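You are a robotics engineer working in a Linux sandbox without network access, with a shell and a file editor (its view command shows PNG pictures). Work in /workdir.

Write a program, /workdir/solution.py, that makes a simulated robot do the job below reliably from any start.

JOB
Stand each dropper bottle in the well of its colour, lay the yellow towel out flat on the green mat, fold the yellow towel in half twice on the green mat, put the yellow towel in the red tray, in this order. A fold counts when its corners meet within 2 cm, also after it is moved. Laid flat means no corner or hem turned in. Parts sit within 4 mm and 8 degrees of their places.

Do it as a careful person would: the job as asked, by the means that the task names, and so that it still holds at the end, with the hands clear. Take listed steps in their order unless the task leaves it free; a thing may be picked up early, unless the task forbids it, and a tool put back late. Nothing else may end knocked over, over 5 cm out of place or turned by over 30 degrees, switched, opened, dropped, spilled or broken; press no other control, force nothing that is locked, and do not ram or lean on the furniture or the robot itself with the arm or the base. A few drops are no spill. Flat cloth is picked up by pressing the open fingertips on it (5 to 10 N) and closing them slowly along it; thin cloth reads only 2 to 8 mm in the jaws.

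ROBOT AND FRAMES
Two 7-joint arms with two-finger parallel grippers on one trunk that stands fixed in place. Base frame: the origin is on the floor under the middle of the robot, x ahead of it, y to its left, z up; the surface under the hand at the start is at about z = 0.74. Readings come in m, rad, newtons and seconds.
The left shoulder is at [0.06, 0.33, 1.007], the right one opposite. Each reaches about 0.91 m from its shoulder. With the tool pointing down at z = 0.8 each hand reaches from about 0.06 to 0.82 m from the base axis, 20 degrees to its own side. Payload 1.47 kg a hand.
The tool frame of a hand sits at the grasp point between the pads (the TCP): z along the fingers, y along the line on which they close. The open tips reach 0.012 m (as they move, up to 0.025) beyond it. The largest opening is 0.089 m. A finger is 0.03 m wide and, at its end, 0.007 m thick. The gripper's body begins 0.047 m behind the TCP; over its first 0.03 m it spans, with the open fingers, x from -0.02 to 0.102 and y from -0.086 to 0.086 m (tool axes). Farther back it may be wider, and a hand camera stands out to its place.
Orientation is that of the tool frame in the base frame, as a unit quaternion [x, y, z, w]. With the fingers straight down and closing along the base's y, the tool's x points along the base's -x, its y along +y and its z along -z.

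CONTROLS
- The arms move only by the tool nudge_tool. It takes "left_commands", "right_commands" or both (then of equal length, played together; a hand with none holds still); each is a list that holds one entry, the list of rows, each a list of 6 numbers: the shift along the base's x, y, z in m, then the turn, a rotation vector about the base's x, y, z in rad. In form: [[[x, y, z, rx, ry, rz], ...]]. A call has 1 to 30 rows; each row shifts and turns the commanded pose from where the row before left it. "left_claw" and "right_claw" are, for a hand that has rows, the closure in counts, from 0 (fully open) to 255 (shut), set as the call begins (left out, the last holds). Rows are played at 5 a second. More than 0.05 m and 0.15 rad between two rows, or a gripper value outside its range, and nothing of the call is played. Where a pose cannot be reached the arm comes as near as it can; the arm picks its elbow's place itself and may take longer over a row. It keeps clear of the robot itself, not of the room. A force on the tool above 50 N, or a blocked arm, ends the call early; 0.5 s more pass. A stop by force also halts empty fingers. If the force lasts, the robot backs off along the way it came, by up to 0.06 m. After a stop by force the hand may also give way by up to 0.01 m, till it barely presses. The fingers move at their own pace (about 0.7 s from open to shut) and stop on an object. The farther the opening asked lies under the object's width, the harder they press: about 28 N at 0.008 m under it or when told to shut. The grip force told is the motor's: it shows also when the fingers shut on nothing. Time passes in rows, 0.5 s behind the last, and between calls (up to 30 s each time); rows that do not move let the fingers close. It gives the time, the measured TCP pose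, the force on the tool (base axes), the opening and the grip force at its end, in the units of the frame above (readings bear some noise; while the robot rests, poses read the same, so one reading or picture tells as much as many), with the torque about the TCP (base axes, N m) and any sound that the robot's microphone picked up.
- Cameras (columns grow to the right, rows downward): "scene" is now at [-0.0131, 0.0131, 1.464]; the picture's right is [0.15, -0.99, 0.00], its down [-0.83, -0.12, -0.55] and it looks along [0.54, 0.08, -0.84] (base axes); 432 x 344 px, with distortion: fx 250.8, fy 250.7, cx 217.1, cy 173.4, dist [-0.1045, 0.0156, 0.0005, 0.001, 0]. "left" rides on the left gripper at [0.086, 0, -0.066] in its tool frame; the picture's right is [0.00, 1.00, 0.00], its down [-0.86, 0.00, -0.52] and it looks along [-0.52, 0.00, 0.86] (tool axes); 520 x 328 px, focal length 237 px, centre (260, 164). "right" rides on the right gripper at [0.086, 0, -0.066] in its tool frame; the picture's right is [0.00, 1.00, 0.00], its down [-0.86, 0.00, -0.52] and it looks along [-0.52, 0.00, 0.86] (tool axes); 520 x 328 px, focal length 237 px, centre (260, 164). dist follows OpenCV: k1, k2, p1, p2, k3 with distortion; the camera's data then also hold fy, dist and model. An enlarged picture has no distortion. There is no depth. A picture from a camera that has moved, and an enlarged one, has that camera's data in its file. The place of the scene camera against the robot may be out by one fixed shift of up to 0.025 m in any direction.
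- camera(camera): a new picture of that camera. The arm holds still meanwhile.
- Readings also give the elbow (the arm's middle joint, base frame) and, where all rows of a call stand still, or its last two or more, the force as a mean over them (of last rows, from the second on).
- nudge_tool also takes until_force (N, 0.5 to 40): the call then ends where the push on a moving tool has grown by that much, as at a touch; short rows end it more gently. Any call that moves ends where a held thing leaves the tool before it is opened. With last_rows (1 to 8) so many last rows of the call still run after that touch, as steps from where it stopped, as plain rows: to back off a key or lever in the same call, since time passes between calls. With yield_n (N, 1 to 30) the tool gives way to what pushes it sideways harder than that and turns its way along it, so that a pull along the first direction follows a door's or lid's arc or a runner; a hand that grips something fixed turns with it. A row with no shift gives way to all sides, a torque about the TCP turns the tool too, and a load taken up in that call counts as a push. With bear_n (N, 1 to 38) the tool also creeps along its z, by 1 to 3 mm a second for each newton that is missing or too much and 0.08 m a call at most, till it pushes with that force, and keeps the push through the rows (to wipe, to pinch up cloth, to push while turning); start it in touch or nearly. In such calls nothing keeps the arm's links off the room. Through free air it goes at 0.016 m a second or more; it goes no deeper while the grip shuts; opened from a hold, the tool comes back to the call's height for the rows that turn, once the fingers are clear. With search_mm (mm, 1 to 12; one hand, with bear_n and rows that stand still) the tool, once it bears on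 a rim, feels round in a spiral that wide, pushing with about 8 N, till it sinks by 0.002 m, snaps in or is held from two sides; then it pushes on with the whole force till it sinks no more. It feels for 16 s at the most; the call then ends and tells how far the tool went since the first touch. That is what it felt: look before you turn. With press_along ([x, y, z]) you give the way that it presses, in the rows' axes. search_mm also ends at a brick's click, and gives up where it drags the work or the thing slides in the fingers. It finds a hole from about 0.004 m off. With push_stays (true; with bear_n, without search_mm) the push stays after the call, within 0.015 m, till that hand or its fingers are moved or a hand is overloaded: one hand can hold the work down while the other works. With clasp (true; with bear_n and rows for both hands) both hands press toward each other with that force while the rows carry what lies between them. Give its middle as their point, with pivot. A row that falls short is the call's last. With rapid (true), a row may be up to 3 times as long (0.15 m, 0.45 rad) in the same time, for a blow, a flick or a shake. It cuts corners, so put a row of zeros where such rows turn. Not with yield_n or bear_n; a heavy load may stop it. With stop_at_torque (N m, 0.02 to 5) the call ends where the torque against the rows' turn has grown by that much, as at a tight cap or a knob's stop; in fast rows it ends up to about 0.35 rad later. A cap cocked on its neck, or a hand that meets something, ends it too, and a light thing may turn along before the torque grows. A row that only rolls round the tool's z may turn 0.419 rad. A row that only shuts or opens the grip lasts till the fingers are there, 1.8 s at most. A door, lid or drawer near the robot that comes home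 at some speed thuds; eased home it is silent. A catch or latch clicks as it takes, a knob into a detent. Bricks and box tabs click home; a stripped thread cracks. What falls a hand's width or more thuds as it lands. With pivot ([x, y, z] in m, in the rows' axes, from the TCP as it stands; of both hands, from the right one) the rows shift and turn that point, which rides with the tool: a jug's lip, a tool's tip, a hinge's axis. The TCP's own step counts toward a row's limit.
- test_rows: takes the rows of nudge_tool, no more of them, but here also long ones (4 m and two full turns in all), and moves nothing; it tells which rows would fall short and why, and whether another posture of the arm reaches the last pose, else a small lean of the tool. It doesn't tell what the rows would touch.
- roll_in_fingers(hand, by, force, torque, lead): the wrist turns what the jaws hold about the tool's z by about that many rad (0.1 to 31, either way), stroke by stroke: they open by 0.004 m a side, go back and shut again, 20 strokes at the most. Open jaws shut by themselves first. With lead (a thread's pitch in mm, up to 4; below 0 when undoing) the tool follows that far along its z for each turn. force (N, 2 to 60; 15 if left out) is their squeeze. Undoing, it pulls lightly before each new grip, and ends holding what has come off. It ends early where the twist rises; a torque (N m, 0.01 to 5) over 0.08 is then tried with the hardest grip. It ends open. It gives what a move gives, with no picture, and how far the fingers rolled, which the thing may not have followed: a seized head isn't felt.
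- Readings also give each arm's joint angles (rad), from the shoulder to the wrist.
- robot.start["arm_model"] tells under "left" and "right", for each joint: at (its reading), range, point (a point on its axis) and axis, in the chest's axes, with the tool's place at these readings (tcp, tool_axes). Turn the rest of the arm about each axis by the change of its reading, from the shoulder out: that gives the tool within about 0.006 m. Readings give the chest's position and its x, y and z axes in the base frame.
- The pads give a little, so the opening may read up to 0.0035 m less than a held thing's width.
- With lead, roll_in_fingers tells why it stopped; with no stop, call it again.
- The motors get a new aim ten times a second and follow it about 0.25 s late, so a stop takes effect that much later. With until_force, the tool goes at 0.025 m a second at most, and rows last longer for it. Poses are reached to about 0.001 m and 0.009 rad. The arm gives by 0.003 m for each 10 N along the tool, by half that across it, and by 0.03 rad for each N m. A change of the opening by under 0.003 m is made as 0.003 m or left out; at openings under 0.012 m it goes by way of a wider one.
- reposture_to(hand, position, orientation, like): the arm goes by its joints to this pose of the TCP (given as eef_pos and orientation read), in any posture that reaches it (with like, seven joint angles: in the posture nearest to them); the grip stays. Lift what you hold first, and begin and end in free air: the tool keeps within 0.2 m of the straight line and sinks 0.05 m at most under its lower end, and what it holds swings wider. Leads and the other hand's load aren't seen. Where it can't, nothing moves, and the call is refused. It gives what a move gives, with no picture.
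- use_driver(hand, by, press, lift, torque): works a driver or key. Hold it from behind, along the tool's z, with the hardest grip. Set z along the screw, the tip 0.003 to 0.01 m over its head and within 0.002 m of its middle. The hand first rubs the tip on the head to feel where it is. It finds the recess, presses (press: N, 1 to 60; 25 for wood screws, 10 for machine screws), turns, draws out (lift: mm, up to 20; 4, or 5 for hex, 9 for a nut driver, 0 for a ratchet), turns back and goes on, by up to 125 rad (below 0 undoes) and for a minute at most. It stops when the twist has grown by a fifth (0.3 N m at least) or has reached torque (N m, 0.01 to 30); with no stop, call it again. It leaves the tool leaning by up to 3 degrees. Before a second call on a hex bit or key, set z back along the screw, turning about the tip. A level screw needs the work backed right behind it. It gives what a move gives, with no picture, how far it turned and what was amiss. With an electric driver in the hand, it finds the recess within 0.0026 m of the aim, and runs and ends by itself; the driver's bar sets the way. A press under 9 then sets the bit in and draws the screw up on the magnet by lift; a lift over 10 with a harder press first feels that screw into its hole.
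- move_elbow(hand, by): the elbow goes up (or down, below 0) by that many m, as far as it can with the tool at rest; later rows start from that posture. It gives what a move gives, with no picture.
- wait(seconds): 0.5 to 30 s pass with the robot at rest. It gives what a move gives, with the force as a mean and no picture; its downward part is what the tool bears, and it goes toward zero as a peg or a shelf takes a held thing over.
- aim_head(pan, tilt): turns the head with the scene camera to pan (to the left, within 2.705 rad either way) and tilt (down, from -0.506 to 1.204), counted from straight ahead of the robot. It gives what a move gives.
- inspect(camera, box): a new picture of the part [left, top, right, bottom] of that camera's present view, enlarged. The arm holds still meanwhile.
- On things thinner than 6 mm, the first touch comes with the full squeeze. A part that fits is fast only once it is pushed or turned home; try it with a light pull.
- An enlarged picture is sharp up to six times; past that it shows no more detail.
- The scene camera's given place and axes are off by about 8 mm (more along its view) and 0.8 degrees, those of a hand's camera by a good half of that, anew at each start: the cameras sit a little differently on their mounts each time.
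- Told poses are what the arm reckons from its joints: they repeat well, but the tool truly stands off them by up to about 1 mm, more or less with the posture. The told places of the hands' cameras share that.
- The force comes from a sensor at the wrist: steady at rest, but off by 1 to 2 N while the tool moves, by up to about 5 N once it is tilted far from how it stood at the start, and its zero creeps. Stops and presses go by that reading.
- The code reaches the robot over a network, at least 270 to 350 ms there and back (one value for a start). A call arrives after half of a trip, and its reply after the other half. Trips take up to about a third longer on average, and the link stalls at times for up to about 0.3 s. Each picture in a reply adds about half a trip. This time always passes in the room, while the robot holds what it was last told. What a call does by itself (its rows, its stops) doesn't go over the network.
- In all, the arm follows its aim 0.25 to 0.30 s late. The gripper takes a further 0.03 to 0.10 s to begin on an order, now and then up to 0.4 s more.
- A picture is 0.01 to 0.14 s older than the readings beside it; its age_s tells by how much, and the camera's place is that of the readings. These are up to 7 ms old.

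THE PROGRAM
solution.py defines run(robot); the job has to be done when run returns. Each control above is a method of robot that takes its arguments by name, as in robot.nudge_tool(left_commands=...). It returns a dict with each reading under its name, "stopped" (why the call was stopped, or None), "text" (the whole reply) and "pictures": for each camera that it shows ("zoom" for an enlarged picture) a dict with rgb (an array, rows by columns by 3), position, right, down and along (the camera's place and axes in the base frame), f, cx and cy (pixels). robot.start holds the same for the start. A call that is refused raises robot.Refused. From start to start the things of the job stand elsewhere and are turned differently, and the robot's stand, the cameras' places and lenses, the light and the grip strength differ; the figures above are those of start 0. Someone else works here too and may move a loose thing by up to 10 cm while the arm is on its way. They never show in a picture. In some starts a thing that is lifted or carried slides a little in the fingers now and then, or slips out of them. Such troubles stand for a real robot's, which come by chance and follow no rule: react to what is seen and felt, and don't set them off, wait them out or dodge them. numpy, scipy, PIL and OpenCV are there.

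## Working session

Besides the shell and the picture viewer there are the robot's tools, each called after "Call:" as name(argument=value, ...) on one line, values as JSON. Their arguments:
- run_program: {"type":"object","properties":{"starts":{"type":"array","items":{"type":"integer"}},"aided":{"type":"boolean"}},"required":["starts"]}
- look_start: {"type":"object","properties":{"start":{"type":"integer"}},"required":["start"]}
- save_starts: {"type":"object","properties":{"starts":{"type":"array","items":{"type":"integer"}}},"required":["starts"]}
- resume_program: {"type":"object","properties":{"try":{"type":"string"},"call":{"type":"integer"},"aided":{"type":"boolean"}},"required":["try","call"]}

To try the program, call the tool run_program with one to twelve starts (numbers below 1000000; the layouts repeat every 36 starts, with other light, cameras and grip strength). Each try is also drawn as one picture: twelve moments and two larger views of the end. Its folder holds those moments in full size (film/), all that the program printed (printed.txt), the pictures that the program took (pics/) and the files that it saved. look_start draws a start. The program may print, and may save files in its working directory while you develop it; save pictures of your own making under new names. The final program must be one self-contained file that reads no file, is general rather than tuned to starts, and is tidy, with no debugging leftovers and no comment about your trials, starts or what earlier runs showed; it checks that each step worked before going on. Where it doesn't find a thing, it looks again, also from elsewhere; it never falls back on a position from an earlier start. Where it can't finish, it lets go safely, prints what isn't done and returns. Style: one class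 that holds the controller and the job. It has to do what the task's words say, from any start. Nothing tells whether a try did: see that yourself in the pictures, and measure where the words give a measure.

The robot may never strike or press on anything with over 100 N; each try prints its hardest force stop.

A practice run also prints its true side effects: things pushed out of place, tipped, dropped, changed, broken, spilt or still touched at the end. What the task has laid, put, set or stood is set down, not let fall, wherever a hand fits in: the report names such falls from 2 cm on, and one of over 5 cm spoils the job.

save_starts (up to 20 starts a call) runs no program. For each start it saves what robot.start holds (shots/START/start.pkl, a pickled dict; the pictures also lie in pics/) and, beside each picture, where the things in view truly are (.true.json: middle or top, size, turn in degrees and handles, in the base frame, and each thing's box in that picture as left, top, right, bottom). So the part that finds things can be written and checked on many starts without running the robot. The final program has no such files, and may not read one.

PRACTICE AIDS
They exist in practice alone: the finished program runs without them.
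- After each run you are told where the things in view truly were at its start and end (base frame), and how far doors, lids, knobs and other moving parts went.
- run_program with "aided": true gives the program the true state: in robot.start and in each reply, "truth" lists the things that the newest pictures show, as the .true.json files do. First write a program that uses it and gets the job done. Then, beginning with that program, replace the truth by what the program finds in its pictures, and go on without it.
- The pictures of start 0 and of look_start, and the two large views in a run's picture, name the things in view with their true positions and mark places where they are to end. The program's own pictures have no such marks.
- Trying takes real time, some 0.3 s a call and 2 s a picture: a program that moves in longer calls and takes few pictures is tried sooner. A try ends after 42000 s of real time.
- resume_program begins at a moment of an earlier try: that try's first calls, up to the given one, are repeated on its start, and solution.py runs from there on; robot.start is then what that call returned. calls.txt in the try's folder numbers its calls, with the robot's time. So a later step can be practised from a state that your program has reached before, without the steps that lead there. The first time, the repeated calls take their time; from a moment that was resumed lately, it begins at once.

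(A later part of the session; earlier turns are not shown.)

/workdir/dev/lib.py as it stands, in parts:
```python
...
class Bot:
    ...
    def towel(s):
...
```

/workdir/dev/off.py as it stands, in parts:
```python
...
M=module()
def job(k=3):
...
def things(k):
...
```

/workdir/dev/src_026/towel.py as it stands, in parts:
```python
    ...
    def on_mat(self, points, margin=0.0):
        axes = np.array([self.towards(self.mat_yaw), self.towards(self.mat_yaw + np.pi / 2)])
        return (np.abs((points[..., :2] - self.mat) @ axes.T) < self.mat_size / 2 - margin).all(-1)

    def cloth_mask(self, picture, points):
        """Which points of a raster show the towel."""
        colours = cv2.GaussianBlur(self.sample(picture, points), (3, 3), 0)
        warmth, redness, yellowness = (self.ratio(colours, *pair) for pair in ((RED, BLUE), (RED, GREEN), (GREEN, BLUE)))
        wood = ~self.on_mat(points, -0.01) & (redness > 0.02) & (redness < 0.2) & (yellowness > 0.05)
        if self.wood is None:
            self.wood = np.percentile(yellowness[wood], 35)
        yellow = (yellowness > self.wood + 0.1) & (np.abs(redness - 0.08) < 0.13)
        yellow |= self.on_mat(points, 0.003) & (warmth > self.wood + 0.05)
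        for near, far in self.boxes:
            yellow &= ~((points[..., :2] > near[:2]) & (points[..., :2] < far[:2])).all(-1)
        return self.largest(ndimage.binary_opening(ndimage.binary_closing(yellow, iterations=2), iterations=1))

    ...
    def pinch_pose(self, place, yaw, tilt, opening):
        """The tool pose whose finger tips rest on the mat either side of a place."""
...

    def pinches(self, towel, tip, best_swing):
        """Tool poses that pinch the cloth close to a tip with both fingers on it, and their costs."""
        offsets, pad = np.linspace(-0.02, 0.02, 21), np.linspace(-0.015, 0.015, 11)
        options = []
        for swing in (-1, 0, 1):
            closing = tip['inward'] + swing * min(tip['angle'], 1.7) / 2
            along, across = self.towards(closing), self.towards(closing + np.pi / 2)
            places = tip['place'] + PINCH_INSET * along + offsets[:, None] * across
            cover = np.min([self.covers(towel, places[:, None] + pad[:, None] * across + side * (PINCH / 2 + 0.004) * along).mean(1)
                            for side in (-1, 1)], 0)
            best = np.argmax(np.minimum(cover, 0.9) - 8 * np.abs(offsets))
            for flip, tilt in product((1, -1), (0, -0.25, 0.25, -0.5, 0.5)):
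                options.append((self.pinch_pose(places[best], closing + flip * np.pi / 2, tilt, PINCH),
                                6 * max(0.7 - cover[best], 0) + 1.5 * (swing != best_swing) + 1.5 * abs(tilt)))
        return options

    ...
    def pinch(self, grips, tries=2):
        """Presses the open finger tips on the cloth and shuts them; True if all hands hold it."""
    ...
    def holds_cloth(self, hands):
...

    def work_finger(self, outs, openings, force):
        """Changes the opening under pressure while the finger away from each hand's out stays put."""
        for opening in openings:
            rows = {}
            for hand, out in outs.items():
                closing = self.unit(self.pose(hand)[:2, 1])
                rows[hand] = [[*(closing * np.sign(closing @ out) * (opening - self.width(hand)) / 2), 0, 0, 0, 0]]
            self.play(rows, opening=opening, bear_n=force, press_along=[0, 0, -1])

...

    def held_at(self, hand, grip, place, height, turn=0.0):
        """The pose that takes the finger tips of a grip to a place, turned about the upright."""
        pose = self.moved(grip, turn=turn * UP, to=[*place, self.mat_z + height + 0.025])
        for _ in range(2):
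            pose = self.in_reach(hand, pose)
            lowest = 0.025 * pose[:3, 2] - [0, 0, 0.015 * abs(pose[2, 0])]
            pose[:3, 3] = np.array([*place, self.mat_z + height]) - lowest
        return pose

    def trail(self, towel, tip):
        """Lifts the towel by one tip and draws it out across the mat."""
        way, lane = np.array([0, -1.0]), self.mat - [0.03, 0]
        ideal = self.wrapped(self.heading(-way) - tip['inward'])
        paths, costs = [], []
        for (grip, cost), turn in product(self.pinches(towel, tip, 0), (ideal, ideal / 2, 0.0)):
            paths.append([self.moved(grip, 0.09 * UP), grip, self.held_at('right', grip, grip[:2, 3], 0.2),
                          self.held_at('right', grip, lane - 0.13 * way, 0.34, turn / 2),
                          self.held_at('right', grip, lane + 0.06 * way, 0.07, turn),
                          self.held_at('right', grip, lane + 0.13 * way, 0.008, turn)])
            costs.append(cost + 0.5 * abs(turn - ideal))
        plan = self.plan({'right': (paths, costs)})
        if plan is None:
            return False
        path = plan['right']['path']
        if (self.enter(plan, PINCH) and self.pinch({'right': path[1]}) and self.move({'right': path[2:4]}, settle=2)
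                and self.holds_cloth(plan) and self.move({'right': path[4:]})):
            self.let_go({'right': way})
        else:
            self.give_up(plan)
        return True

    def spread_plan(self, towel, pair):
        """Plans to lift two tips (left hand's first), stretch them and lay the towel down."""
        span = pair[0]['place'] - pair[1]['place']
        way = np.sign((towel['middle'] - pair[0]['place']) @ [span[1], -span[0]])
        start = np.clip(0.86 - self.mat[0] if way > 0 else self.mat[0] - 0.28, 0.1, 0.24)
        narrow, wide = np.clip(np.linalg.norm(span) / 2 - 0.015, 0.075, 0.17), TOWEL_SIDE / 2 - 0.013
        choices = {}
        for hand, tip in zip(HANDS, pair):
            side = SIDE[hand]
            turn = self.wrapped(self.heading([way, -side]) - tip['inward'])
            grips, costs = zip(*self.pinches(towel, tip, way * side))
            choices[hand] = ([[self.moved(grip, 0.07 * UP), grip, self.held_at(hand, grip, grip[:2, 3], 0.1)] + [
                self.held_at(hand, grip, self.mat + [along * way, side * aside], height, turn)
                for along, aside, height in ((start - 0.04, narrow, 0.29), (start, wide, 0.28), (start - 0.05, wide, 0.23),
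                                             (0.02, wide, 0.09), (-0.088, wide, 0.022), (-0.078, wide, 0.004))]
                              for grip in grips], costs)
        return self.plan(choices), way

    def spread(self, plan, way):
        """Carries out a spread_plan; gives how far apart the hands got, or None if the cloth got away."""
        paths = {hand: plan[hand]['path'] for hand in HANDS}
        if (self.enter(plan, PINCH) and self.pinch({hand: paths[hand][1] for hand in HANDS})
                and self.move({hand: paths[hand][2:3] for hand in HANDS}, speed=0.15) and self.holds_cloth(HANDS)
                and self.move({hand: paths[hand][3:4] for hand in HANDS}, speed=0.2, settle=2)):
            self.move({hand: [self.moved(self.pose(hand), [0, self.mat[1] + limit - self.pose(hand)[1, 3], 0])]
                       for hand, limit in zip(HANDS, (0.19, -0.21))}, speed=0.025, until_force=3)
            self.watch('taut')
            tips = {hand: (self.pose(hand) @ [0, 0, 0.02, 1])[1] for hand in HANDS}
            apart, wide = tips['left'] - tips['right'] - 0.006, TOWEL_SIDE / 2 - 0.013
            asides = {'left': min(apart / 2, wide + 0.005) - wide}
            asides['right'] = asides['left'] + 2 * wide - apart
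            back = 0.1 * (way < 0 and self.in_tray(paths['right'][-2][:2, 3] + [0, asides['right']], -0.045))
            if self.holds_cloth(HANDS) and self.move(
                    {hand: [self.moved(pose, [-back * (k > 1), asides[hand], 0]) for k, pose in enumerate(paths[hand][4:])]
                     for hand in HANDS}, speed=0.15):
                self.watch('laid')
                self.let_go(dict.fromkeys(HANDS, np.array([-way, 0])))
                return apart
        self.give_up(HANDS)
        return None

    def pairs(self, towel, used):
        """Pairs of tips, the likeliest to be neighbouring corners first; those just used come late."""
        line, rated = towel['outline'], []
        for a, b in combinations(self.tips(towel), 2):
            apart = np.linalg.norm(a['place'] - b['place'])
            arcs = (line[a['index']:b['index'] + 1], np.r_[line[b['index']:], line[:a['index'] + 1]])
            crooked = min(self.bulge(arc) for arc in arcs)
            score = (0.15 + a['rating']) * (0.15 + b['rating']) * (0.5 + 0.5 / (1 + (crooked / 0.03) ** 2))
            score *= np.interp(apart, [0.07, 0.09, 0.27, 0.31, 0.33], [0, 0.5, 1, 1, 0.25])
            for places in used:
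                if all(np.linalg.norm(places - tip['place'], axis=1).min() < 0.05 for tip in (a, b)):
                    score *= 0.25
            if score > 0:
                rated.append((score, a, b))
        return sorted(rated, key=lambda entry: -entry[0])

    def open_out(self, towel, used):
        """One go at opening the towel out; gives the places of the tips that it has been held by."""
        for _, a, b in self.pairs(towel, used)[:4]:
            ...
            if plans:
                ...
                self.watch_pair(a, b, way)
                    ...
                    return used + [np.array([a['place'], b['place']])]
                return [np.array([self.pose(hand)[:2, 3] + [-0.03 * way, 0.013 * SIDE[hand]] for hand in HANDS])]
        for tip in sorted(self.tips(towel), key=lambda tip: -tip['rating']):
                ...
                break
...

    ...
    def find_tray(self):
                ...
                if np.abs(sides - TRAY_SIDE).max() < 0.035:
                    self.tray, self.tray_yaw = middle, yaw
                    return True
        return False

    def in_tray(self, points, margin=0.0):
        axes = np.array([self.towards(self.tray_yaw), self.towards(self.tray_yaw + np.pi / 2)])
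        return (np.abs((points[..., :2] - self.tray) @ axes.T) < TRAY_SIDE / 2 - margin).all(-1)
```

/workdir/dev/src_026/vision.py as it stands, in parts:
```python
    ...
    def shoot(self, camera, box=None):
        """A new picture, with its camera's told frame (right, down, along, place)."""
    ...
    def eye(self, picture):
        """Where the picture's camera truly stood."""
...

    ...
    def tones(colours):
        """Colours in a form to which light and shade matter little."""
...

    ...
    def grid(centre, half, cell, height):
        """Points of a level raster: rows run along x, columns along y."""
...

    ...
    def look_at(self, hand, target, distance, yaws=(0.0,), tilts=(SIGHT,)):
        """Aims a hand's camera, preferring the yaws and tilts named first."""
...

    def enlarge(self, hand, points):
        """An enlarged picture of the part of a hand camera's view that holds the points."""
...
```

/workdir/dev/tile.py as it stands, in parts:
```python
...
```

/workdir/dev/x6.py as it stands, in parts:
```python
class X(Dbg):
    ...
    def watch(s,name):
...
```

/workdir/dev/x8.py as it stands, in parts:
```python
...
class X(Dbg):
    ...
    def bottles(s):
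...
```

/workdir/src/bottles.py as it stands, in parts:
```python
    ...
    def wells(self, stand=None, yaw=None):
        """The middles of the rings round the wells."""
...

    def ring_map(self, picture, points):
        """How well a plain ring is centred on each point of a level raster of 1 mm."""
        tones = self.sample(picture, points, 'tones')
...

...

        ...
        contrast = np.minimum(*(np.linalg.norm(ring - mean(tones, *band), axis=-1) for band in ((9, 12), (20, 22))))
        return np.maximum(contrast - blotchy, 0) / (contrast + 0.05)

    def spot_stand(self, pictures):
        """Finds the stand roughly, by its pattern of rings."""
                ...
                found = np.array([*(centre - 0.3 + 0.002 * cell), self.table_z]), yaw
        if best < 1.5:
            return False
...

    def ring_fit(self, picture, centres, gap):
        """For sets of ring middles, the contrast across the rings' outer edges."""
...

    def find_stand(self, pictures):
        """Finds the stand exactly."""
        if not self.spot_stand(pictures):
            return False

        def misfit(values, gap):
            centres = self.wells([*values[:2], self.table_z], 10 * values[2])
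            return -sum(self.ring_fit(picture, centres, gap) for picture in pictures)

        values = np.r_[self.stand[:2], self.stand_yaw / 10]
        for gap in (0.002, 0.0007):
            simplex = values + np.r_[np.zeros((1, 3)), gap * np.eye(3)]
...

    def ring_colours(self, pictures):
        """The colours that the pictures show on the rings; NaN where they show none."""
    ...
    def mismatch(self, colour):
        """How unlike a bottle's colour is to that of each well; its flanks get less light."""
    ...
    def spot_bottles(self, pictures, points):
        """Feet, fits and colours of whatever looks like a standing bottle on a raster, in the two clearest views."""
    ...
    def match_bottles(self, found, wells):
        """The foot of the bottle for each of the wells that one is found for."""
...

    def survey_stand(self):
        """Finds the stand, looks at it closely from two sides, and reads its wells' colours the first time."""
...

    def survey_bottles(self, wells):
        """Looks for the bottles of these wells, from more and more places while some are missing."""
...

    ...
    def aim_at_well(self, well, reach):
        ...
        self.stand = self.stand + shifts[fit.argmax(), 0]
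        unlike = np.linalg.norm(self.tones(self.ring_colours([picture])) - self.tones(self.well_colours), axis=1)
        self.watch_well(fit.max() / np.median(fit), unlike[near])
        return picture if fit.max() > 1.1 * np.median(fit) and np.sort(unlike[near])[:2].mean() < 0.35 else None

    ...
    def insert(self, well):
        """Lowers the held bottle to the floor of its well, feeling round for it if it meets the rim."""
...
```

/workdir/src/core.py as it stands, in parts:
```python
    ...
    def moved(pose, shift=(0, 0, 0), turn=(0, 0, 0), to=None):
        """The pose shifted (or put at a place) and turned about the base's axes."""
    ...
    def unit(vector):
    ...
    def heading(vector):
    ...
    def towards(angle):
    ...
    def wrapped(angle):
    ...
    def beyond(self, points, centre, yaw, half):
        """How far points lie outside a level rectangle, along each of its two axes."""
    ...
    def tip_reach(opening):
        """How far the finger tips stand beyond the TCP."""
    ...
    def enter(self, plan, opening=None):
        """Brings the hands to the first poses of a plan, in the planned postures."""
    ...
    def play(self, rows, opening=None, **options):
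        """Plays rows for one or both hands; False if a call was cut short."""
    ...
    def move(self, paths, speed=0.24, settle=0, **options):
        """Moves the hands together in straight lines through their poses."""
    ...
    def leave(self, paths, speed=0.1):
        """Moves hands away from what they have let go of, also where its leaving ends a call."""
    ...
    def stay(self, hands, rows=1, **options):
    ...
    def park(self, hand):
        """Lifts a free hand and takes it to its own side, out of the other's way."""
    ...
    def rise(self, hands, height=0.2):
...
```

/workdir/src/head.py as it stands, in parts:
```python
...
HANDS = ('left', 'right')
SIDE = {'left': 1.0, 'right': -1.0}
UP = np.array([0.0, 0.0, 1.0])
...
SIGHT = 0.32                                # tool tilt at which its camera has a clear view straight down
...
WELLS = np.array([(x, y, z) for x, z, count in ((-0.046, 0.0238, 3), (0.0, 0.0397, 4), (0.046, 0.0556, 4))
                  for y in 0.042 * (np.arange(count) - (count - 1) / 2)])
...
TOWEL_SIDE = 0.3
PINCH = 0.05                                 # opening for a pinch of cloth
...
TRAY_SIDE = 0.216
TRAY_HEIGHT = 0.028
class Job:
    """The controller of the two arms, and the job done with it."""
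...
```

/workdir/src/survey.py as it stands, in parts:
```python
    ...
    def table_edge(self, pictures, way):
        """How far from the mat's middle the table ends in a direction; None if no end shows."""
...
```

```bash
cd /workdir; python3 - <<'E'
def sub(path,old,new,count=1):
    s=open(path).read(); assert old in s,(path,old[:60]); open(path,'w').write(s.replace(old,new,count))
P='src/bottles.py'
sub(P,'''    def find_stand(self, pictures):
        """Finds the stand exactly."""
        if not self.spot_stand(pictures):
            return False

        def misfit''','''    def fit_stand(self, pictures):
        """Makes the stand's rough place exact."""
        def misfit''')
sub(P,'for gap in (0.002, 0.0007):','for gap in (0.003, 0.0015, 0.0007):')
sub(P,'''10 * values[2]
        return True
''','''10 * values[2]
''')
s=open(P).read(); i=s.index('    def survey_stand'); k=s.index('    def survey_bottles')
s=s[:i]+'''    def unlike_rings(self, pictures):
        """For each ring, how far its colour in the pictures is from that of its well."""
        return np.linalg.norm(self.tones(self.ring_colours(pictures)) - self.tones(self.well_colours), axis=1)

    def check_stand(self):
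        """Looks closely at the stand, and reads its wells' colours the first time; False if it is not there."""
        pictures = []
        for yaws, tilts in (((0, 0.4), (SIGHT, 0.55, 0.8)), ((1.0, 0.6, 1.4), (0.7, 0.9, 0.5))):
            if self.look_at('left', self.stand + 0.04 * UP, 0.25, yaws, tilts):
                pictures.append(self.enlarge('left', self.stand + 1.6 * (self.wells() - self.stand)))
        if not pictures or (self.well_colours is None and not self.spot_stand(pictures)):
            return False
        self.fit_stand(pictures)
        if self.well_colours is None:
            self.well_colours = self.ring_colours(pictures)
        return np.median(self.unlike_rings(pictures)) < 0.25

    def survey_stand(self):
        """Finds the stand, also where it has been moved."""
        if self.stand is not None and self.check_stand():
            return True
        return any(self.look_at('left', [*(self.mat + offset), self.table_z], 0.34, (0, 0.4), (SIGHT, 0.55, 0.8))
                   and self.spot_stand([self.shoot('left')]) and self.check_stand()
                   for offset in ((0.1, 0.25), (-0.1, 0.25), (0.25, 0.15), (0.0, 0.0)))

'''+s[k:]
s=s.replace("""        unlike = np.linalg.norm(self.tones(self.ring_colours([picture])) - self.tones(self.well_colours), axis=1)
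""","""        unlike = self.unlike_rings([picture])
""")
open(P,'w').write(s)

P='src/towel.py'
sub(P,'''        axes = np.array([self.towards(self.mat_yaw), self.towards(self.mat_yaw + np.pi / 2)])
        return (np.abs((points[..., :2] - self.mat) @ axes.T) < self.mat_size / 2 - margin).all(-1)
''','''        return (self.beyond(points, self.mat, self.mat_yaw, self.mat_size / 2) < -margin).all(-1)
''')
sub(P,'''        for near, far in self.boxes:
            yellow &= ~((points[..., :2] > near[:2]) & (points[..., :2] < far[:2])).all(-1)
''','''        if 'stand' in self.boxes:
            yellow &= (self.beyond(points, *self.boxes['stand'][:3]) > 0).any(-1)
''')
sub(P,'''        axes = np.array([self.towards(self.tray_yaw), self.towards(self.tray_yaw + np.pi / 2)])
        return (np.abs((points[..., :2] - self.tray) @ axes.T) < TRAY_SIDE / 2 - margin).all(-1)
''','''        return (self.beyond(points, self.tray, self.tray_yaw, TRAY_SIDE / 2) < -margin).all(-1)
''')
sub(P,'''                    self.tray, self.tray_yaw = middle, yaw
''','''                    self.tray, self.tray_yaw = middle, yaw
                    self.boxes['tray'] = (middle, yaw, TRAY_SIDE / 2, TRAY_HEIGHT + 0.02)
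''')
sub(P,"1.5 * (swing != best_swing) + 1.5 * abs(tilt)))","(1.5 + 3 * (towel['area'] > 0.06)) * (swing != best_swing) + 1.5 * abs(tilt)))")
s=open(P).read()
i=s.index('    def work_finger'); k=s.index('    def held_at')
s=s[:i]+'''    def work_finger(self, outs, openings, force, free=None):
        """Changes the opening under pressure while the finger away from each hand's out stays put.

        Given the readings in free air, it also rolls the hands so that both fingers keep bearing.
        """
        for opening in openings:
            rows = {}
            for hand, out in outs.items():
                pose, width = self.pose(hand), self.width(hand)
                closing = self.unit(pose[:2, 1])
                rows[hand] = np.array([[*(closing * np.sign(closing @ out) * (opening - width) / 2),
                                        self.tip_reach(opening) - self.tip_reach(width), 0, 0, 0]])
                if free and width > 0.02:
                    load, offset = self.load(hand, free)
                    self.watch_load(hand, load, offset * np.sign(closing @ out))
                    rows[hand][0, 3:] = 0.03 * np.clip(offset / width, -0.5, 0.5) * np.cross(pose[:3, 1], UP)
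            self.play(rows, opening=opening, bear_n=force, press_along=[0, 0, -1])

    def let_go(self, outs, free, draw=0.02):
        """Presses the pinched cloth down, draws the pinch out flat towards outs and lifts the fingers off."""
        self.stay(outs, 4, bear_n=6, press_along=[0, 0, -1])
        self.work_finger(outs, np.linspace(0.016, 0.086, 6), 6, free)
        self.play({hand: [[*(draw / 4 * out), 0, 0, 0, 0]] * 4 for hand, out in outs.items()}, bear_n=5, press_along=[0, 0, -1])
        self.watch_pinch(outs)
        self.leave({hand: [self.moved(self.pose(hand), 0.04 * UP)] for hand in outs})
        self.rise(outs, 0.14)

    def give_up(self, hands):
        """Lowers whatever cloth the hands still hold onto the mat, lets go of it and clears them away."""
        holding = [hand for hand in hands if 0.0008 < self.width(hand) < 0.02]
        lifted = [hand for hand in holding if self.pose(hand)[2, 3] > self.mat_z + 0.07]
        if len(lifted) == 1:
            for hand in set(hands) - set(lifted):
                self.stay([hand], 2, opening=PINCH)
                self.park(hand)
        if lifted:
            heights = {hand: self.pose(hand)[2, 3] - self.mat_z - 0.025 for hand in lifted}
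            self.move({hand: [self.held_at(hand, self.pose(hand), self.mat + [0, SIDE[hand] * aside], height)
                              for aside, height in ((0.1 * len(lifted) - 0.1, heights[hand]), (0.11, 0.015))]
                       for hand in lifted}, speed=0.15)
        self.stay(hands, 2, opening=PINCH)
        self.leave({hand: [self.moved(self.pose(hand), 0.03 * UP)] for hand in hands})
        self.rise(hands)

    def stroke(self, strokes, force=6):
        """Presses shut finger tips on the cloth and slides them; strokes gives each hand's place and shift."""
        choices = {}
        for hand, (place, shift) in strokes.items():
            aims = list(product(np.radians(np.arange(-90, 91, 30)), (0, 0.3, 0.55, 0.8)))
            poses = [self.pinch_pose(place, yaw, tilt, 0) for yaw, tilt in aims]
            choices[hand] = ([[self.moved(pose, 0.07 * UP), pose, self.moved(pose, [*shift, 0])] for pose in poses],
                             [0.1 * abs(yaw) + tilt for yaw, tilt in aims])
        plan = self.plan(choices)
        if plan is None or not self.enter(plan, 0):
            return False
        self.move({hand: [self.moved(plan[hand]['path'][1], 0.012 * UP)] for hand in plan}, speed=0.15, settle=1)
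        self.stay(plan, 7, bear_n=force, press_along=[0, 0, -1])
        count = int(max(np.linalg.norm(shift) for _, shift in strokes.values()) / 0.008) + 1
        self.play({hand: [[*np.divide(shift, count), 0, 0, 0, 0]] * count for hand, (_, shift) in strokes.items()},
                  bear_n=force, press_along=[0, 0, -1])
        self.watch('stroked')
        self.leave({hand: [self.moved(self.pose(hand), 0.07 * UP)] for hand in plan}, 0.15)
        return True

'''+s[k:]
sub_s=lambda a,b: s.replace(a,b) if a in s else 1/0
s=sub_s('''        if (self.enter(plan, PINCH) and self.pinch({'right': path[1]}) and self.move({'right': path[2:4]}, settle=2)
                and self.holds_cloth(plan) and self.move({'right': path[4:]})):
            self.let_go({'right': way})
        else:
            self.give_up(plan)
''','''        if (self.enter(plan, PINCH) and self.pinch({'right': path[1]}) and self.move({'right': path[2:4]}, settle=2)
                and self.holds_cloth(plan)):
            self.move({'right': path[4:]})
        self.give_up(plan)
''')
i=s.index('    def spread_plan'); k=s.index('    def pairs')
s=s[:i]+'''    def spread_plan(self, towel, pair):
        """Plans to lift two tips (left hand's first), stretch them and draw the towel down along x.

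        The towel trails towards way, which is 1 for away from the robot. The hands land going backwards,
        so that the hem below them points outwards.
        """
        span = pair[0]['place'] - pair[1]['place']
        way = np.sign((towel['middle'] - pair[0]['place']) @ [span[1], -span[0]])
        centre = np.clip(0.63, self.mat[0] - 0.05, self.mat[0] - 0.02) if way > 0 else np.clip(self.mat[0] + 0.02, 0.5, 0.66)
        start = min(0.23, 0.86 - centre) if way > 0 else 0.23
        narrow, wide = np.clip(np.linalg.norm(span) / 2 - 0.015, 0.075, 0.17), TOWEL_SIDE / 2 - 0.013
        choices = {}
        for hand, tip in zip(HANDS, pair):
            side = SIDE[hand]
            turn = self.wrapped(self.heading([way, -side]) - tip['inward'])
            grips, costs = zip(*self.pinches(towel, tip, way * side))
            choices[hand] = ([[self.moved(grip, 0.07 * UP), grip, self.held_at(hand, grip, grip[:2, 3], 0.1)] + [
                self.held_at(hand, grip, [centre + along * way, self.mat[1] + side * aside], height, turn)
                for along, aside, height in ((0.08, narrow, 0.29), (start, wide, 0.28), (start - 0.05, wide, 0.23),
                                             (0.03, wide, 0.09), (-0.066, wide, 0.027),
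                                             (-0.07 + self.back, wide, 0.014), (-0.066 + self.back, wide, 0.004))]
                              for grip in grips], costs)
        return self.plan(choices), way

    def spread(self, plan, way):
        """Carries out a spread_plan; gives how far apart the hands got, or None if the cloth got away."""
        paths = {hand: plan[hand]['path'] for hand in HANDS}
        if (self.enter(plan, PINCH) and self.pinch({hand: paths[hand][1] for hand in HANDS})
                and self.move({hand: paths[hand][2:3] for hand in HANDS}, speed=0.15) and self.holds_cloth(HANDS)
                and self.move({hand: paths[hand][3:4] for hand in HANDS}, speed=0.2, settle=2)):
            self.move({hand: [self.moved(self.pose(hand), [0, self.mat[1] + limit - self.pose(hand)[1, 3], 0])]
                       for hand, limit in zip(HANDS, (0.18, -0.18))}, speed=0.025, until_force=2.5)
            self.watch('taut')
            tips = {hand: (self.pose(hand) @ [0, 0, 0.02, 1])[1] for hand in HANDS}
            apart, wide = min(tips['left'] - tips['right'] - 0.005, TOWEL_SIDE), TOWEL_SIDE / 2 - 0.013
            paths = {hand: [self.moved(pose, [0, SIDE[hand] * (apart / 2 - wide), 0]) for pose in paths[hand]] for hand in HANDS}
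            if (self.holds_cloth(HANDS) and self.move({hand: paths[hand][4:6] for hand in HANDS}, speed=0.2)
                    and self.move({hand: paths[hand][6:8] for hand in HANDS}, speed=0.15)):
                free = self.state
                self.watch_hands('dragged')
                self.move({hand: paths[hand][8:] for hand in HANDS}, speed=0.05)
                self.watch_hands('landed')
                self.let_go(dict.fromkeys(HANDS, np.array([-way, 0])), free)
                return apart
        self.give_up(HANDS)
        return None

'''+s[k:]
s=sub_s('''            for places in used:
                if all(np.linalg.norm(places - tip['place'], axis=1).min() < 0.05 for tip in (a, b)):
                    score *= 0.25
''','''            for places, tip in product(used, (a, b)):
                if np.linalg.norm(places - tip['place'], axis=1).min() < 0.06:
                    score *= 0.6 if towel['area'] < 0.06 else 0.3
''')
s=sub_s("[-0.03 * way, 0.013 * SIDE[hand]]","[-0.05 * way, 0.013 * SIDE[hand]]")
open(P,'w').write(s)
E
cat dev/build.py; cat dev/cal.py; python3 - <<'E'
import sys; sys.path.insert(0,'/workdir/dev')
from off import *
j=job(0)
for k in range(36):
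    T=things(k); 
    if 'red tray' not in T or 'green mat' not in T: print(k,'?'); continue
    m=np.array(T['green mat']['top'][:2]); t=np.array(T['red tray']['top'][:2]); y=np.radians(T['red tray']['yaw'])
    xs=np.arange(0.1,0.26,0.05); d=[np.linalg.norm(np.maximum(j.beyond(m+[x,-0.137],t,y,0.108),0)) for x in xs]
    if min(d)<0.07: print(k,m,np.round(d,3))
E
```

```text
import sys,pickle,os
parts=[p for p in ('head','core','vision','survey','bottles','towel','fold','tail') if os.path.exists(f'/workdir/src/{p}.py')]
s=''.join(open(f'/workdir/src/{p}.py').read() for p in parts)
if len(sys.argv)>1:
    tab={k:pickle.load(open(f'/workdir/shots/{k}/start.pkl','rb'))['left_eef_pos'][:2] for k in range(36)}
    d=pickle.load(open('/workdir/shots/3/start.pkl','rb'))
    s+=f"\n\nSTARTS={tab}\nMODEL={ {k:d[k] for k in ('arm_model','chest position')} }\n"
    s+=open('/workdir/dev/dbg.py').read()
    for f in sys.argv[1:]: s+=open(f).read()
open('/workdir/solution.py','w').write(s)
compile(s,'solution.py','exec')
from off import *
np.set_printoptions(precision=4,suppress=True,linewidth=170)
def cal(k,run='007'):
    D=load(f'{run}_start{k}'); j=job(k); j.spot_mat(D[0]['pic'])
    j.calibrate([d['pic'] for d in D[1:]])
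    return j,D
0 [0.46  0.075] [0.121 0.094 0.066 0.039]
1 [0.61  0.025] [0.104 0.08  0.056 0.055]
2 [0.61  0.025] [0.115 0.096 0.077 0.064]
3 [0.51  0.025] [0.065 0.065 0.065 0.065]
4 [0.66  0.125] [0.104 0.092 0.08  0.068]
8 [0.61  0.025] [0.089 0.069 0.048 0.028]
11 [0.56  0.075] [0.089 0.076 0.063 0.052]
12 [0.51  0.025] [0.11  0.095 0.079 0.065]
13 [0.66  0.075] [0.09  0.074 0.059 0.043]
14 [0.41  0.025] [0.064 0.076 0.088 0.1  ]
18 [0.71  0.025] [0.086 0.079 0.072 0.065]
20 [0.61  0.075] [0.065 0.063 0.061 0.059]
22 [0.61  0.075] [0.068 0.067 0.088 0.11 ]
23 [0.66  0.025] [0.084 0.069 0.053 0.038]
24 [0.51  0.125] [0.112 0.085 0.057 0.03 ]
30 [0.56  0.025] [0.102 0.081 0.06  0.041]
31 [0.61  0.025] [0.097 0.071 0.044 0.026]
32 [0.51  0.025] [0.107 0.089 0.071 0.053]
33 [0.66  0.025] [0.08  0.075 0.069 0.064]
34 [0.56  0.075] [0.115 0.095 0.076 0.056]
35 [0.61  0.025] [0.108 0.086 0.064 0.043]
```

```bash
cd /workdir/dev; cat >> off.py <<'E'
def pics(run,cam='*'):
    out={}
    for f in sorted(glob.glob(f'/workdir/runs/{run}/pics/*_{cam}.png')):
        p=json.load(open(f[:-3]+'json')); p['rgb']=cv2.imread(f)[...,::-1].copy(); told=np.eye(4)
        told[:3,:3]=M.Rotation.from_matrix(np.column_stack([p[k] for k in ('right','down','along')])).as_matrix(); told[:3,3]=p['position']
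        n,c=os.path.basename(f)[:-4].split('_')[:2]; out[int(n),c]=dict(p,told=told,camera=c,tones=M.Job.tones(p['rgb']))
    return out
NAMES='white black brown pink purple blue teal green yellow orange red'.split()
np.set_printoptions(precision=4,suppress=True,linewidth=170)
E
cat > t.py <<'E'
from off import *
import time
for k in (5,8,18,23):
    run=f'026_start{k}'; D=load(run,'zoom'); P=pics(run); j=job(k); j.mount=D[0]['mount']; j.mat=D[0]['mat']; j.mat_size=np.array([.36,.36]); j.mat_yaw=0.
    S=[p for (n,c),p in P.items() if 3<n<D[0]['n']-3 and c in('left','right')]
    l,f=j.table_edge(S,np.array([0,1])),j.table_edge(S,np.array([-1,0])); j.wall_y=j.mat[1]+l+.017; j.front_x=j.mat[0]-f
    t=time.time(); ok=j.spot_stand([[p for p in S if p['camera']=='left'][-1]]); T=things(k)
    print(k,len(S),l,f,ok,j.stand,j.stand_yaw,T['bottle stand']['centre'],round(time.time()-t,1))
    Z=[d['pic'] for d in D[:2]]; t=time.time(); j.fit_stand(Z); print('  ',j.stand,j.stand_yaw,round(time.time()-t,1)); j.well_colours=j.ring_colours(Z)
    for d in D[2:]:
        if d['state']['left_width']<0.02: print('   unlike',np.round(j.unlike_rings([d['pic']]),2))
    B=[p for (n,c),p in P.items() if c=='left' and n>D[1]['n']][:3]
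    t=time.time(); F=j.spot_bottles(B,j.grid(j.mat+[0.05,0.17],[0.33,0.3],0.003,.74)); m=j.match_bottles(F,list(range(11)))
    N={n.split()[0]:np.array(v['centre']) for n,v in T.items() if 'dropper' in n}
    print('  ',round(time.time()-t,1),{NAMES[w]:(round(1000*np.linalg.norm(f[:2]-N[NAMES[w]][:2])),[(round(float(fit),2),round(float(j.mismatch(c)[w]),2)) for g,fit,c in F if g is f][0]) for w,f in m.items()})
    print('   rest',[(round(float(fit),2),round(float(j.mismatch(c).min()),2)) for g,fit,c in F if not any(g is f for f in m.values())])
E
python3 t.py
```

```text
5 7 0.45600000000000024 0.22800000000000004 False None None [0.53, 0.3, 0.767] 0.9Traceback (most recent call last):
  File "/workdir/dev/t.py", line 9, in <module>
    Z=[d['pic'] for d in D[:2]]; t=time.time(); j.fit_stand(Z); print('  ',j.stand,j.stand_yaw,round(time.time()-t,1)); j.well_colours=j.ring_colours(Z)
                                                ~~~~~~~~~~~^^^
  File "sol", line 684, in fit_stand
TypeError: 'NoneType' object is not subscriptable
```

```bash
cd /workdir/dev; sed -i 's/        if best < 1.5:/        self.best = best\n        if best < 0.7 * len(pictures):/' ../src/bottles.py; cat > t1.py <<'E'
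from off import *
for k in (5,8,18,23):
    run=f'026_start{k}'; D=load(run,'zoom'); P=pics(run); j=job(k); j.mount=D[0]['mount']; j.mat=D[0]['mat']; T=things(k)
    for (n,c),p in P.items():
        if 3<n<D[1]['n']+9 and c in('left','zoom'):
            p['camera']='left'; j.stand=np.zeros(3); j.stand_yaw=9; j.spot_stand([p]); print(k,n,c,round(j.best,2),np.round((j.stand-T['bottle stand']['centre'])[:2]*1000),round(j.stand_yaw,2),end=' | ')
    print()
E
python3 t1.py
```

```text
5 26 left 4.12 [-2. -1.] 0.0 | 5 30 left 0.0 [-530. -300.] 9 | 5 34 left 3.72 [ -2. -45.] 0.0 | 5 38 left 0.0 [-530. -300.] 9 | 5 42 left 7.77 [-0. -1.] 0.0 | 5 44 zoom 8.52 [-0.  1.] 0.0 | 
8 22 left 4.01 [-1. -1.] 0.0 | 8 25 left 0.85 [-45. -91.] -3.14 | 8 29 left 3.71 [ -1. -45.] 0.0 | 8 31 left 0.0 [-730. -300.] 9 | 8 34 left 7.84 [-1. -1.] 0.0 | 8 37 zoom 8.51 [-1.  1.] 0.0 | 8 39 zoom 8.17 [-3. -1.] 0.0 | 
18 25 left 1.47 [-94.  -1.] -3.14 | 18 27 left 0.01 [-830. -300.] 9 | 18 31 left 2.29 [ -4. -45.] 0.0 | 18 35 left 0.0 [-830. -300.] 9 | 18 37 left 4.83 [-2. -1.] 0.0 | 18 41 zoom 8.06 [ 0. -1.] 0.0 | 
23 25 left 1.28 [-93.  -1.] -3.14 | 23 28 left 2.27 [-3. -1.] -0.03 | 23 30 left 3.56 [ -3. -43.] 0.0 | 23 34 left 0.02 [-780. -300.] 9 | 23 36 left 4.66 [-1. -1.] 0.0 | 23 39 zoom 8.47 [-1. -1.] 0.0 | 
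```

```bash
cd /workdir; python3 - <<'E'
def sub(path,old,new,count=1):
    s=open(path).read(); assert old in s,(path,old[:60]); open(path,'w').write(s.replace(old,new,count))
P='src/bottles.py'
s=open(P).read(); i=s.index('        return np.maximum(contrast - blotchy, 0)'); k=s.index('    def ring_fit')
s=s[:i]+'''        return np.maximum(contrast - blotchy, 0) / (contrast + 0.05), ring

    def spot_stand(self, pictures, least):
        """Finds the stand roughly by its pattern of rings, of which so many must show at least."""
        centre, maps = self.mat + [0.1, 0.25], np.zeros((len(WELLS), 300, 300), np.float32)
        for picture, height in product(pictures, set(WELLS[:, 2])):
            rings, tones = self.ring_map(picture, self.grid(centre, 0.2995, 0.001, self.table_z + height))
            for well in np.flatnonzero(WELLS[:, 2] == height):
                unlike = 0 if self.well_colours is None else np.linalg.norm(tones - self.tones(self.well_colours[well]), axis=-1)
                maps[well] += cv2.dilate(rings / (1 + (unlike / 0.3) ** 4), np.ones((3, 3)))[::2, ::2]
        best, found = least * len(pictures), None
        for yaw in np.radians(np.arange(-180, 180, 2)):
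            shifts = np.round(self.wells(np.zeros(3), yaw)[:, :2] / 0.002).astype(int)
            total = sum(np.roll(rings, -shift, (0, 1)) for rings, shift in zip(maps, shifts))
            if total.max() > best:
                best, cell = total.max(), np.array(np.unravel_index(total.argmax(), total.shape))
                found = np.array([*(centre - 0.2995 + 0.002 * cell), self.table_z]), yaw
        if found:
            self.stand, self.stand_yaw = found
        return bool(found)

'''+s[k:]
s=s.replace('How well a plain ring is centred on each point of a level raster of 1 mm.','How well a plain ring is centred on each point of a level raster of 1 mm, and its colour.')
s=s.replace('not self.spot_stand(pictures))','not self.spot_stand(pictures, 4.5))').replace("self.spot_stand([self.shoot('left')])","self.spot_stand([self.shoot('left')], 1.5)")
open(P,'w').write(s)
E
cd dev; sed -i "s/=='left'\]\[-1\]\]);/=='left'][-1]],1.5);/" t.py; python3 t.py
```

```text
5 7 0.45600000000000024 0.22800000000000004 False None None [0.53, 0.3, 0.767] 0.7Traceback (most recent call last):
  File "/workdir/dev/t.py", line 9, in <module>
    Z=[d['pic'] for d in D[:2]]; t=time.time(); j.fit_stand(Z); print('  ',j.stand,j.stand_yaw,round(time.time()-t,1)); j.well_colours=j.ring_colours(Z)
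                                                ~~~~~~~~~~~^^^
  File "sol", line 685, in fit_stand
TypeError: 'NoneType' object is not subscriptable
```

```bash
cd /workdir/dev; sed -i "s/3<n<D\[0\]\['n'\]-3/3<n<D[0]['n']+1/" t.py; python3 t.py
```

```text
5 8 0.45600000000000024 0.22800000000000004 True [0.5284 0.2134 0.74  ] 0.0 [0.53, 0.3, 0.767] 0.7
   [0.5296 0.2167 0.74  ] -0.00010972737950566927 0.0
   unlike [0.01 0.04 0.19  nan 0.01 0.02 0.04  nan  nan  nan  nan]
   unlike [0.01 0.03 0.19  nan 0.02 0.02 0.04  nan  nan  nan  nan]
   0.9 {'red': (197, (0.47, 0.3)), 'blue': (229, (0.42, 0.07)), 'brown': (64, (0.35, 0.06)), 'teal': (238, (0.4, 0.09)), 'orange': (126, (0.4, 0.12)), 'pink': (201, (0.21, 0.2)), 'yellow': (139, (0.23, 0.09)), 'white': (129, (0.2, 0.17)), 'green': (198, (0.19, 0.07)), 'black': (220, (0.2, 0.15))}
   rest [(0.39, 0.57), (0.35, 0.48), (0.25, 0.72), (0.33, 0.44), (0.21, 0.22), (0.24, 0.17), (0.21, 0.22), (0.24, 0.22), (0.19, 0.1), (0.15, 1.15), (0.21, 0.34), (0.2, 0.2)]
8 8 0.45400000000000024 0.22800000000000004 True [0.7277 0.213  0.74  ] 0.0 [0.73, 0.3, 0.767] 0.7
   [0.7286 0.2157 0.74  ] -0.00213983578528579 0.0
   unlike [0.04 0.09 0.25  nan 0.06 0.01 0.08  nan  nan  nan  nan]
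   unlike [ nan 0.17 0.33  nan  nan 0.   0.03  nan  nan  nan  nan]
   unlike [ nan 0.21 0.28  nan  nan 0.06 0.03  nan  nan  nan  nan]
   0.9 {'pink': (139, (0.48, 0.41)), 'teal': (90, (0.39, 0.03)), 'orange': (166, (0.41, 0.1)), 'green': (206, (0.29, 0.13)), 'blue': (206, (0.23, 0.06)), 'black': (221, (0.24, 0.02)), 'brown': (144, (0.22, 0.06)), 'white': (293, (0.2, 0.16)), 'yellow': (255, (0.21, 0.06)), 'red': (144, (0.24, 0.14))}
   rest [(0.41, 0.48), (0.42, 0.79), (0.32, 0.29), (0.31, 0.16), (0.3, 0.45), (0.21, 0.17), (0.24, 0.21), (0.25, 0.27), (0.26, 0.42), (0.22, 0.15), (0.24, 0.38), (0.2, 0.19)]
18 8 0.45600000000000024 0.22600000000000003 True [0.827 0.255 0.74 ] 0.0 [0.83, 0.3, 0.767] 0.6
   [0.8306 0.2575 0.74  ] 0.0045599342329995735 0.0
   unlike [0.13 0.06 0.14  nan 0.02 0.02 0.09  nan  nan  nan  nan]
   unlike [ nan 0.03 0.16  nan  nan 0.03 0.06  nan  nan  nan  nan]
   unlike [0.58 0.9  0.3  0.02 0.36 0.15 0.09 0.66 0.02 0.06 0.02]
   unlike [0.1  0.97 0.25 0.06 0.31 0.34 0.22 0.68 0.04 0.05 0.05]
   unlike [0.07 0.94 0.21 0.03 0.28 0.27 0.17 0.66 0.03 0.03 0.03]
   unlike [ nan 0.07 0.27  nan 0.37 0.28 0.33  nan 0.02 0.05 0.08]
   unlike [ nan 0.05 0.21  nan  nan 0.38 0.27  nan  nan 0.03 0.11]
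   unlike [ nan  nan 0.24  nan  nan 0.44 0.33  nan  nan 0.09 0.12]
   0.9 {'blue': (137, (0.41, 0.08)), 'teal': (182, (0.43, 0.11)), 'purple': (137, (0.42, 0.11)), 'brown': (167, (0.36, 0.18)), 'black': (197, (0.36, 0.03)), 'yellow': (95, (0.3, 0.14)), 'orange': (258, (0.31, 0.18)), 'white': (171, (0.26, 0.07)), 'green': (143, (0.24, 0.12)), 'pink': (225, (0.22, 0.2))}
   rest [(0.43, 0.43), (0.44, 0.15), (0.37, 0.46), (0.39, 0.28), (0.32, 0.3), (0.22, 0.3), (0.22, 0.28), (0.24, 0.18), (0.25, 0.26), (0.23, 0.18), (0.21, 0.27), (0.23, 0.19)]
23 8 0.45800000000000024 0.22600000000000003 True [0.778  0.2575 0.74  ] 0.0 [0.78, 0.3, 0.767] 0.7
   [0.7794 0.2572 0.74  ] 0.0033022383125353946 0.0
   unlike [0.05 0.23 0.24 0.04 0.03 0.05 0.1   nan  nan  nan  nan]
   unlike [0.04 0.21 0.22 0.04 0.04 0.06 0.1   nan  nan  nan  nan]
   0.9 {'brown': (109, (0.38, 0.08)), 'orange': (92, (0.33, 0.13)), 'red': (101, (0.32, 0.19)), 'purple': (120, (0.28, 0.08)), 'black': (197, (0.27, 0.1)), 'white': (89, (0.25, 0.18)), 'green': (59, (0.25, 0.06))}
   rest [(0.4, 0.48), (0.32, 0.41), (0.27, 0.17), (0.3, 0.32), (0.26, 0.32), (0.19, 0.33), (0.23, 0.21), (0.22, 0.18), (0.18, 0.28), (0.21, 0.12), (0.21, 0.28), (0.19, 0.35), (0.25, 0.17), (0.22, 0.83), (0.2, 0.26)]
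```

```bash
cd /workdir/dev; python3 - <<'E'
s=open('t.py').read()
s=s.replace("    S=[p","    zn=[n for n,c in P if c=='zoom']\n    S=[p").replace("3<n<D[0]['n']+1","3<n<zn[0]").replace("n>D[1]['n']","n>zn[1]").replace("        if d['state']['left_width']<0.02: print('   unlike',np.round(j.unlike_rings([d['pic']]),2))","        pass")
open('t.py','w').write(s)
E
python3 t.py
```

```text
5 10 0.45600000000000024 0.22800000000000004 True [0.5284 0.2994 0.74  ] 0.0 [0.53, 0.3, 0.767] 0.7
   [0.5297 0.3002 0.74  ] 0.0005969498218486916 0.0
   0.9 {'blue': (5, (0.53, 0.1)), 'yellow': (4, (0.55, 0.23)), 'purple': (2, (0.4, 0.06)), 'white': (2, (0.39, 0.07)), 'orange': (5, (0.37, 0.24)), 'pink': (2, (0.4, 0.06)), 'red': (3, (0.39, 0.09)), 'green': (4, (0.36, 0.1)), 'black': (5, (0.35, 0.12)), 'brown': (1, (0.25, 0.09))}
   rest [(0.23, 0.37), (0.22, 0.38), (0.25, 0.32), (0.25, 0.3), (0.22, 0.35), (0.22, 0.34), (0.19, 0.44), (0.15, 0.36), (0.18, 0.44), (0.17, 0.35), (0.19, 0.4), (0.19, 0.38)]
8 10 0.45600000000000024 0.22800000000000004 True [0.7297 0.299  0.74  ] 0.0 [0.73, 0.3, 0.767] 0.7
   [0.7289 0.2994 0.74  ] -0.002171481460677425 0.0
   0.9 {'teal': (4, (0.48, 0.14)), 'purple': (4, (0.43, 0.1)), 'red': (2, (0.42, 0.15)), 'blue': (4, (0.41, 0.08)), 'green': (4, (0.38, 0.08)), 'white': (8, (0.37, 0.1)), 'brown': (3, (0.38, 0.16)), 'pink': (6, (0.36, 0.1)), 'black': (2, (0.3, 0.12)), 'yellow': (3, (0.27, 0.22))}
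   rest [(0.29, 0.32), (0.23, 0.38), (0.25, 0.27), (0.24, 0.4), (0.24, 0.43), (0.19, 0.37), (0.2, 0.35), (0.21, 0.28), (0.21, 0.42), (0.2, 0.29), (0.21, 0.43), (0.19, 0.31)]
18 10 0.45600000000000024 0.22600000000000003 True [0.829 0.299 0.74 ] 0.0 [0.83, 0.3, 0.767] 0.7
   [0.8304 0.2993 0.74  ] 0.0033386929538717653 0.0
   0.9 {'purple': (4, (0.38, 0.11)), 'blue': (1, (0.43, 0.11)), 'red': (2, (0.42, 0.18)), 'teal': (3, (0.35, 0.26)), 'pink': (3, (0.38, 0.09)), 'white': (311, (0.36, 0.03)), 'black': (4, (0.31, 0.2)), 'green': (1, (0.3, 0.14)), 'brown': (4, (0.31, 0.13)), 'yellow': (2, (0.2, 0.17))}
   rest [(0.41, 0.12), (0.25, 0.28), (0.2, 0.34), (0.2, 0.3), (0.2, 0.35), (0.2, 0.34), (0.2, 0.45), (0.17, 0.37), (0.2, 0.44), (0.21, 0.47), (0.2, 0.42), (0.19, 0.44)]
23 10 0.45800000000000024 0.22600000000000003 True [0.78   0.2995 0.74  ] 0.0 [0.78, 0.3, 0.767] 0.7
   [0.7792 0.299  0.74  ] 0.0014347272872472206 0.0
   0.9 {'purple': (3, (0.51, 0.21)), 'orange': (1, (0.43, 0.16)), 'yellow': (2, (0.38, 0.09)), 'black': (3, (0.39, 0.15)), 'brown': (2, (0.43, 0.17)), 'white': (2, (0.39, 0.15)), 'teal': (4, (0.36, 0.28)), 'red': (2, (0.38, 0.16)), 'blue': (1, (0.36, 0.12)), 'green': (1, (0.33, 0.12)), 'pink': (4, (0.28, 0.09))}
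   rest [(0.31, 0.31), (0.23, 0.26), (0.26, 0.29), (0.23, 0.42), (0.23, 0.31), (0.2, 0.36), (0.24, 0.29), (0.24, 0.31), (0.23, 0.38), (0.21, 0.32), (0.2, 0.43)]
```

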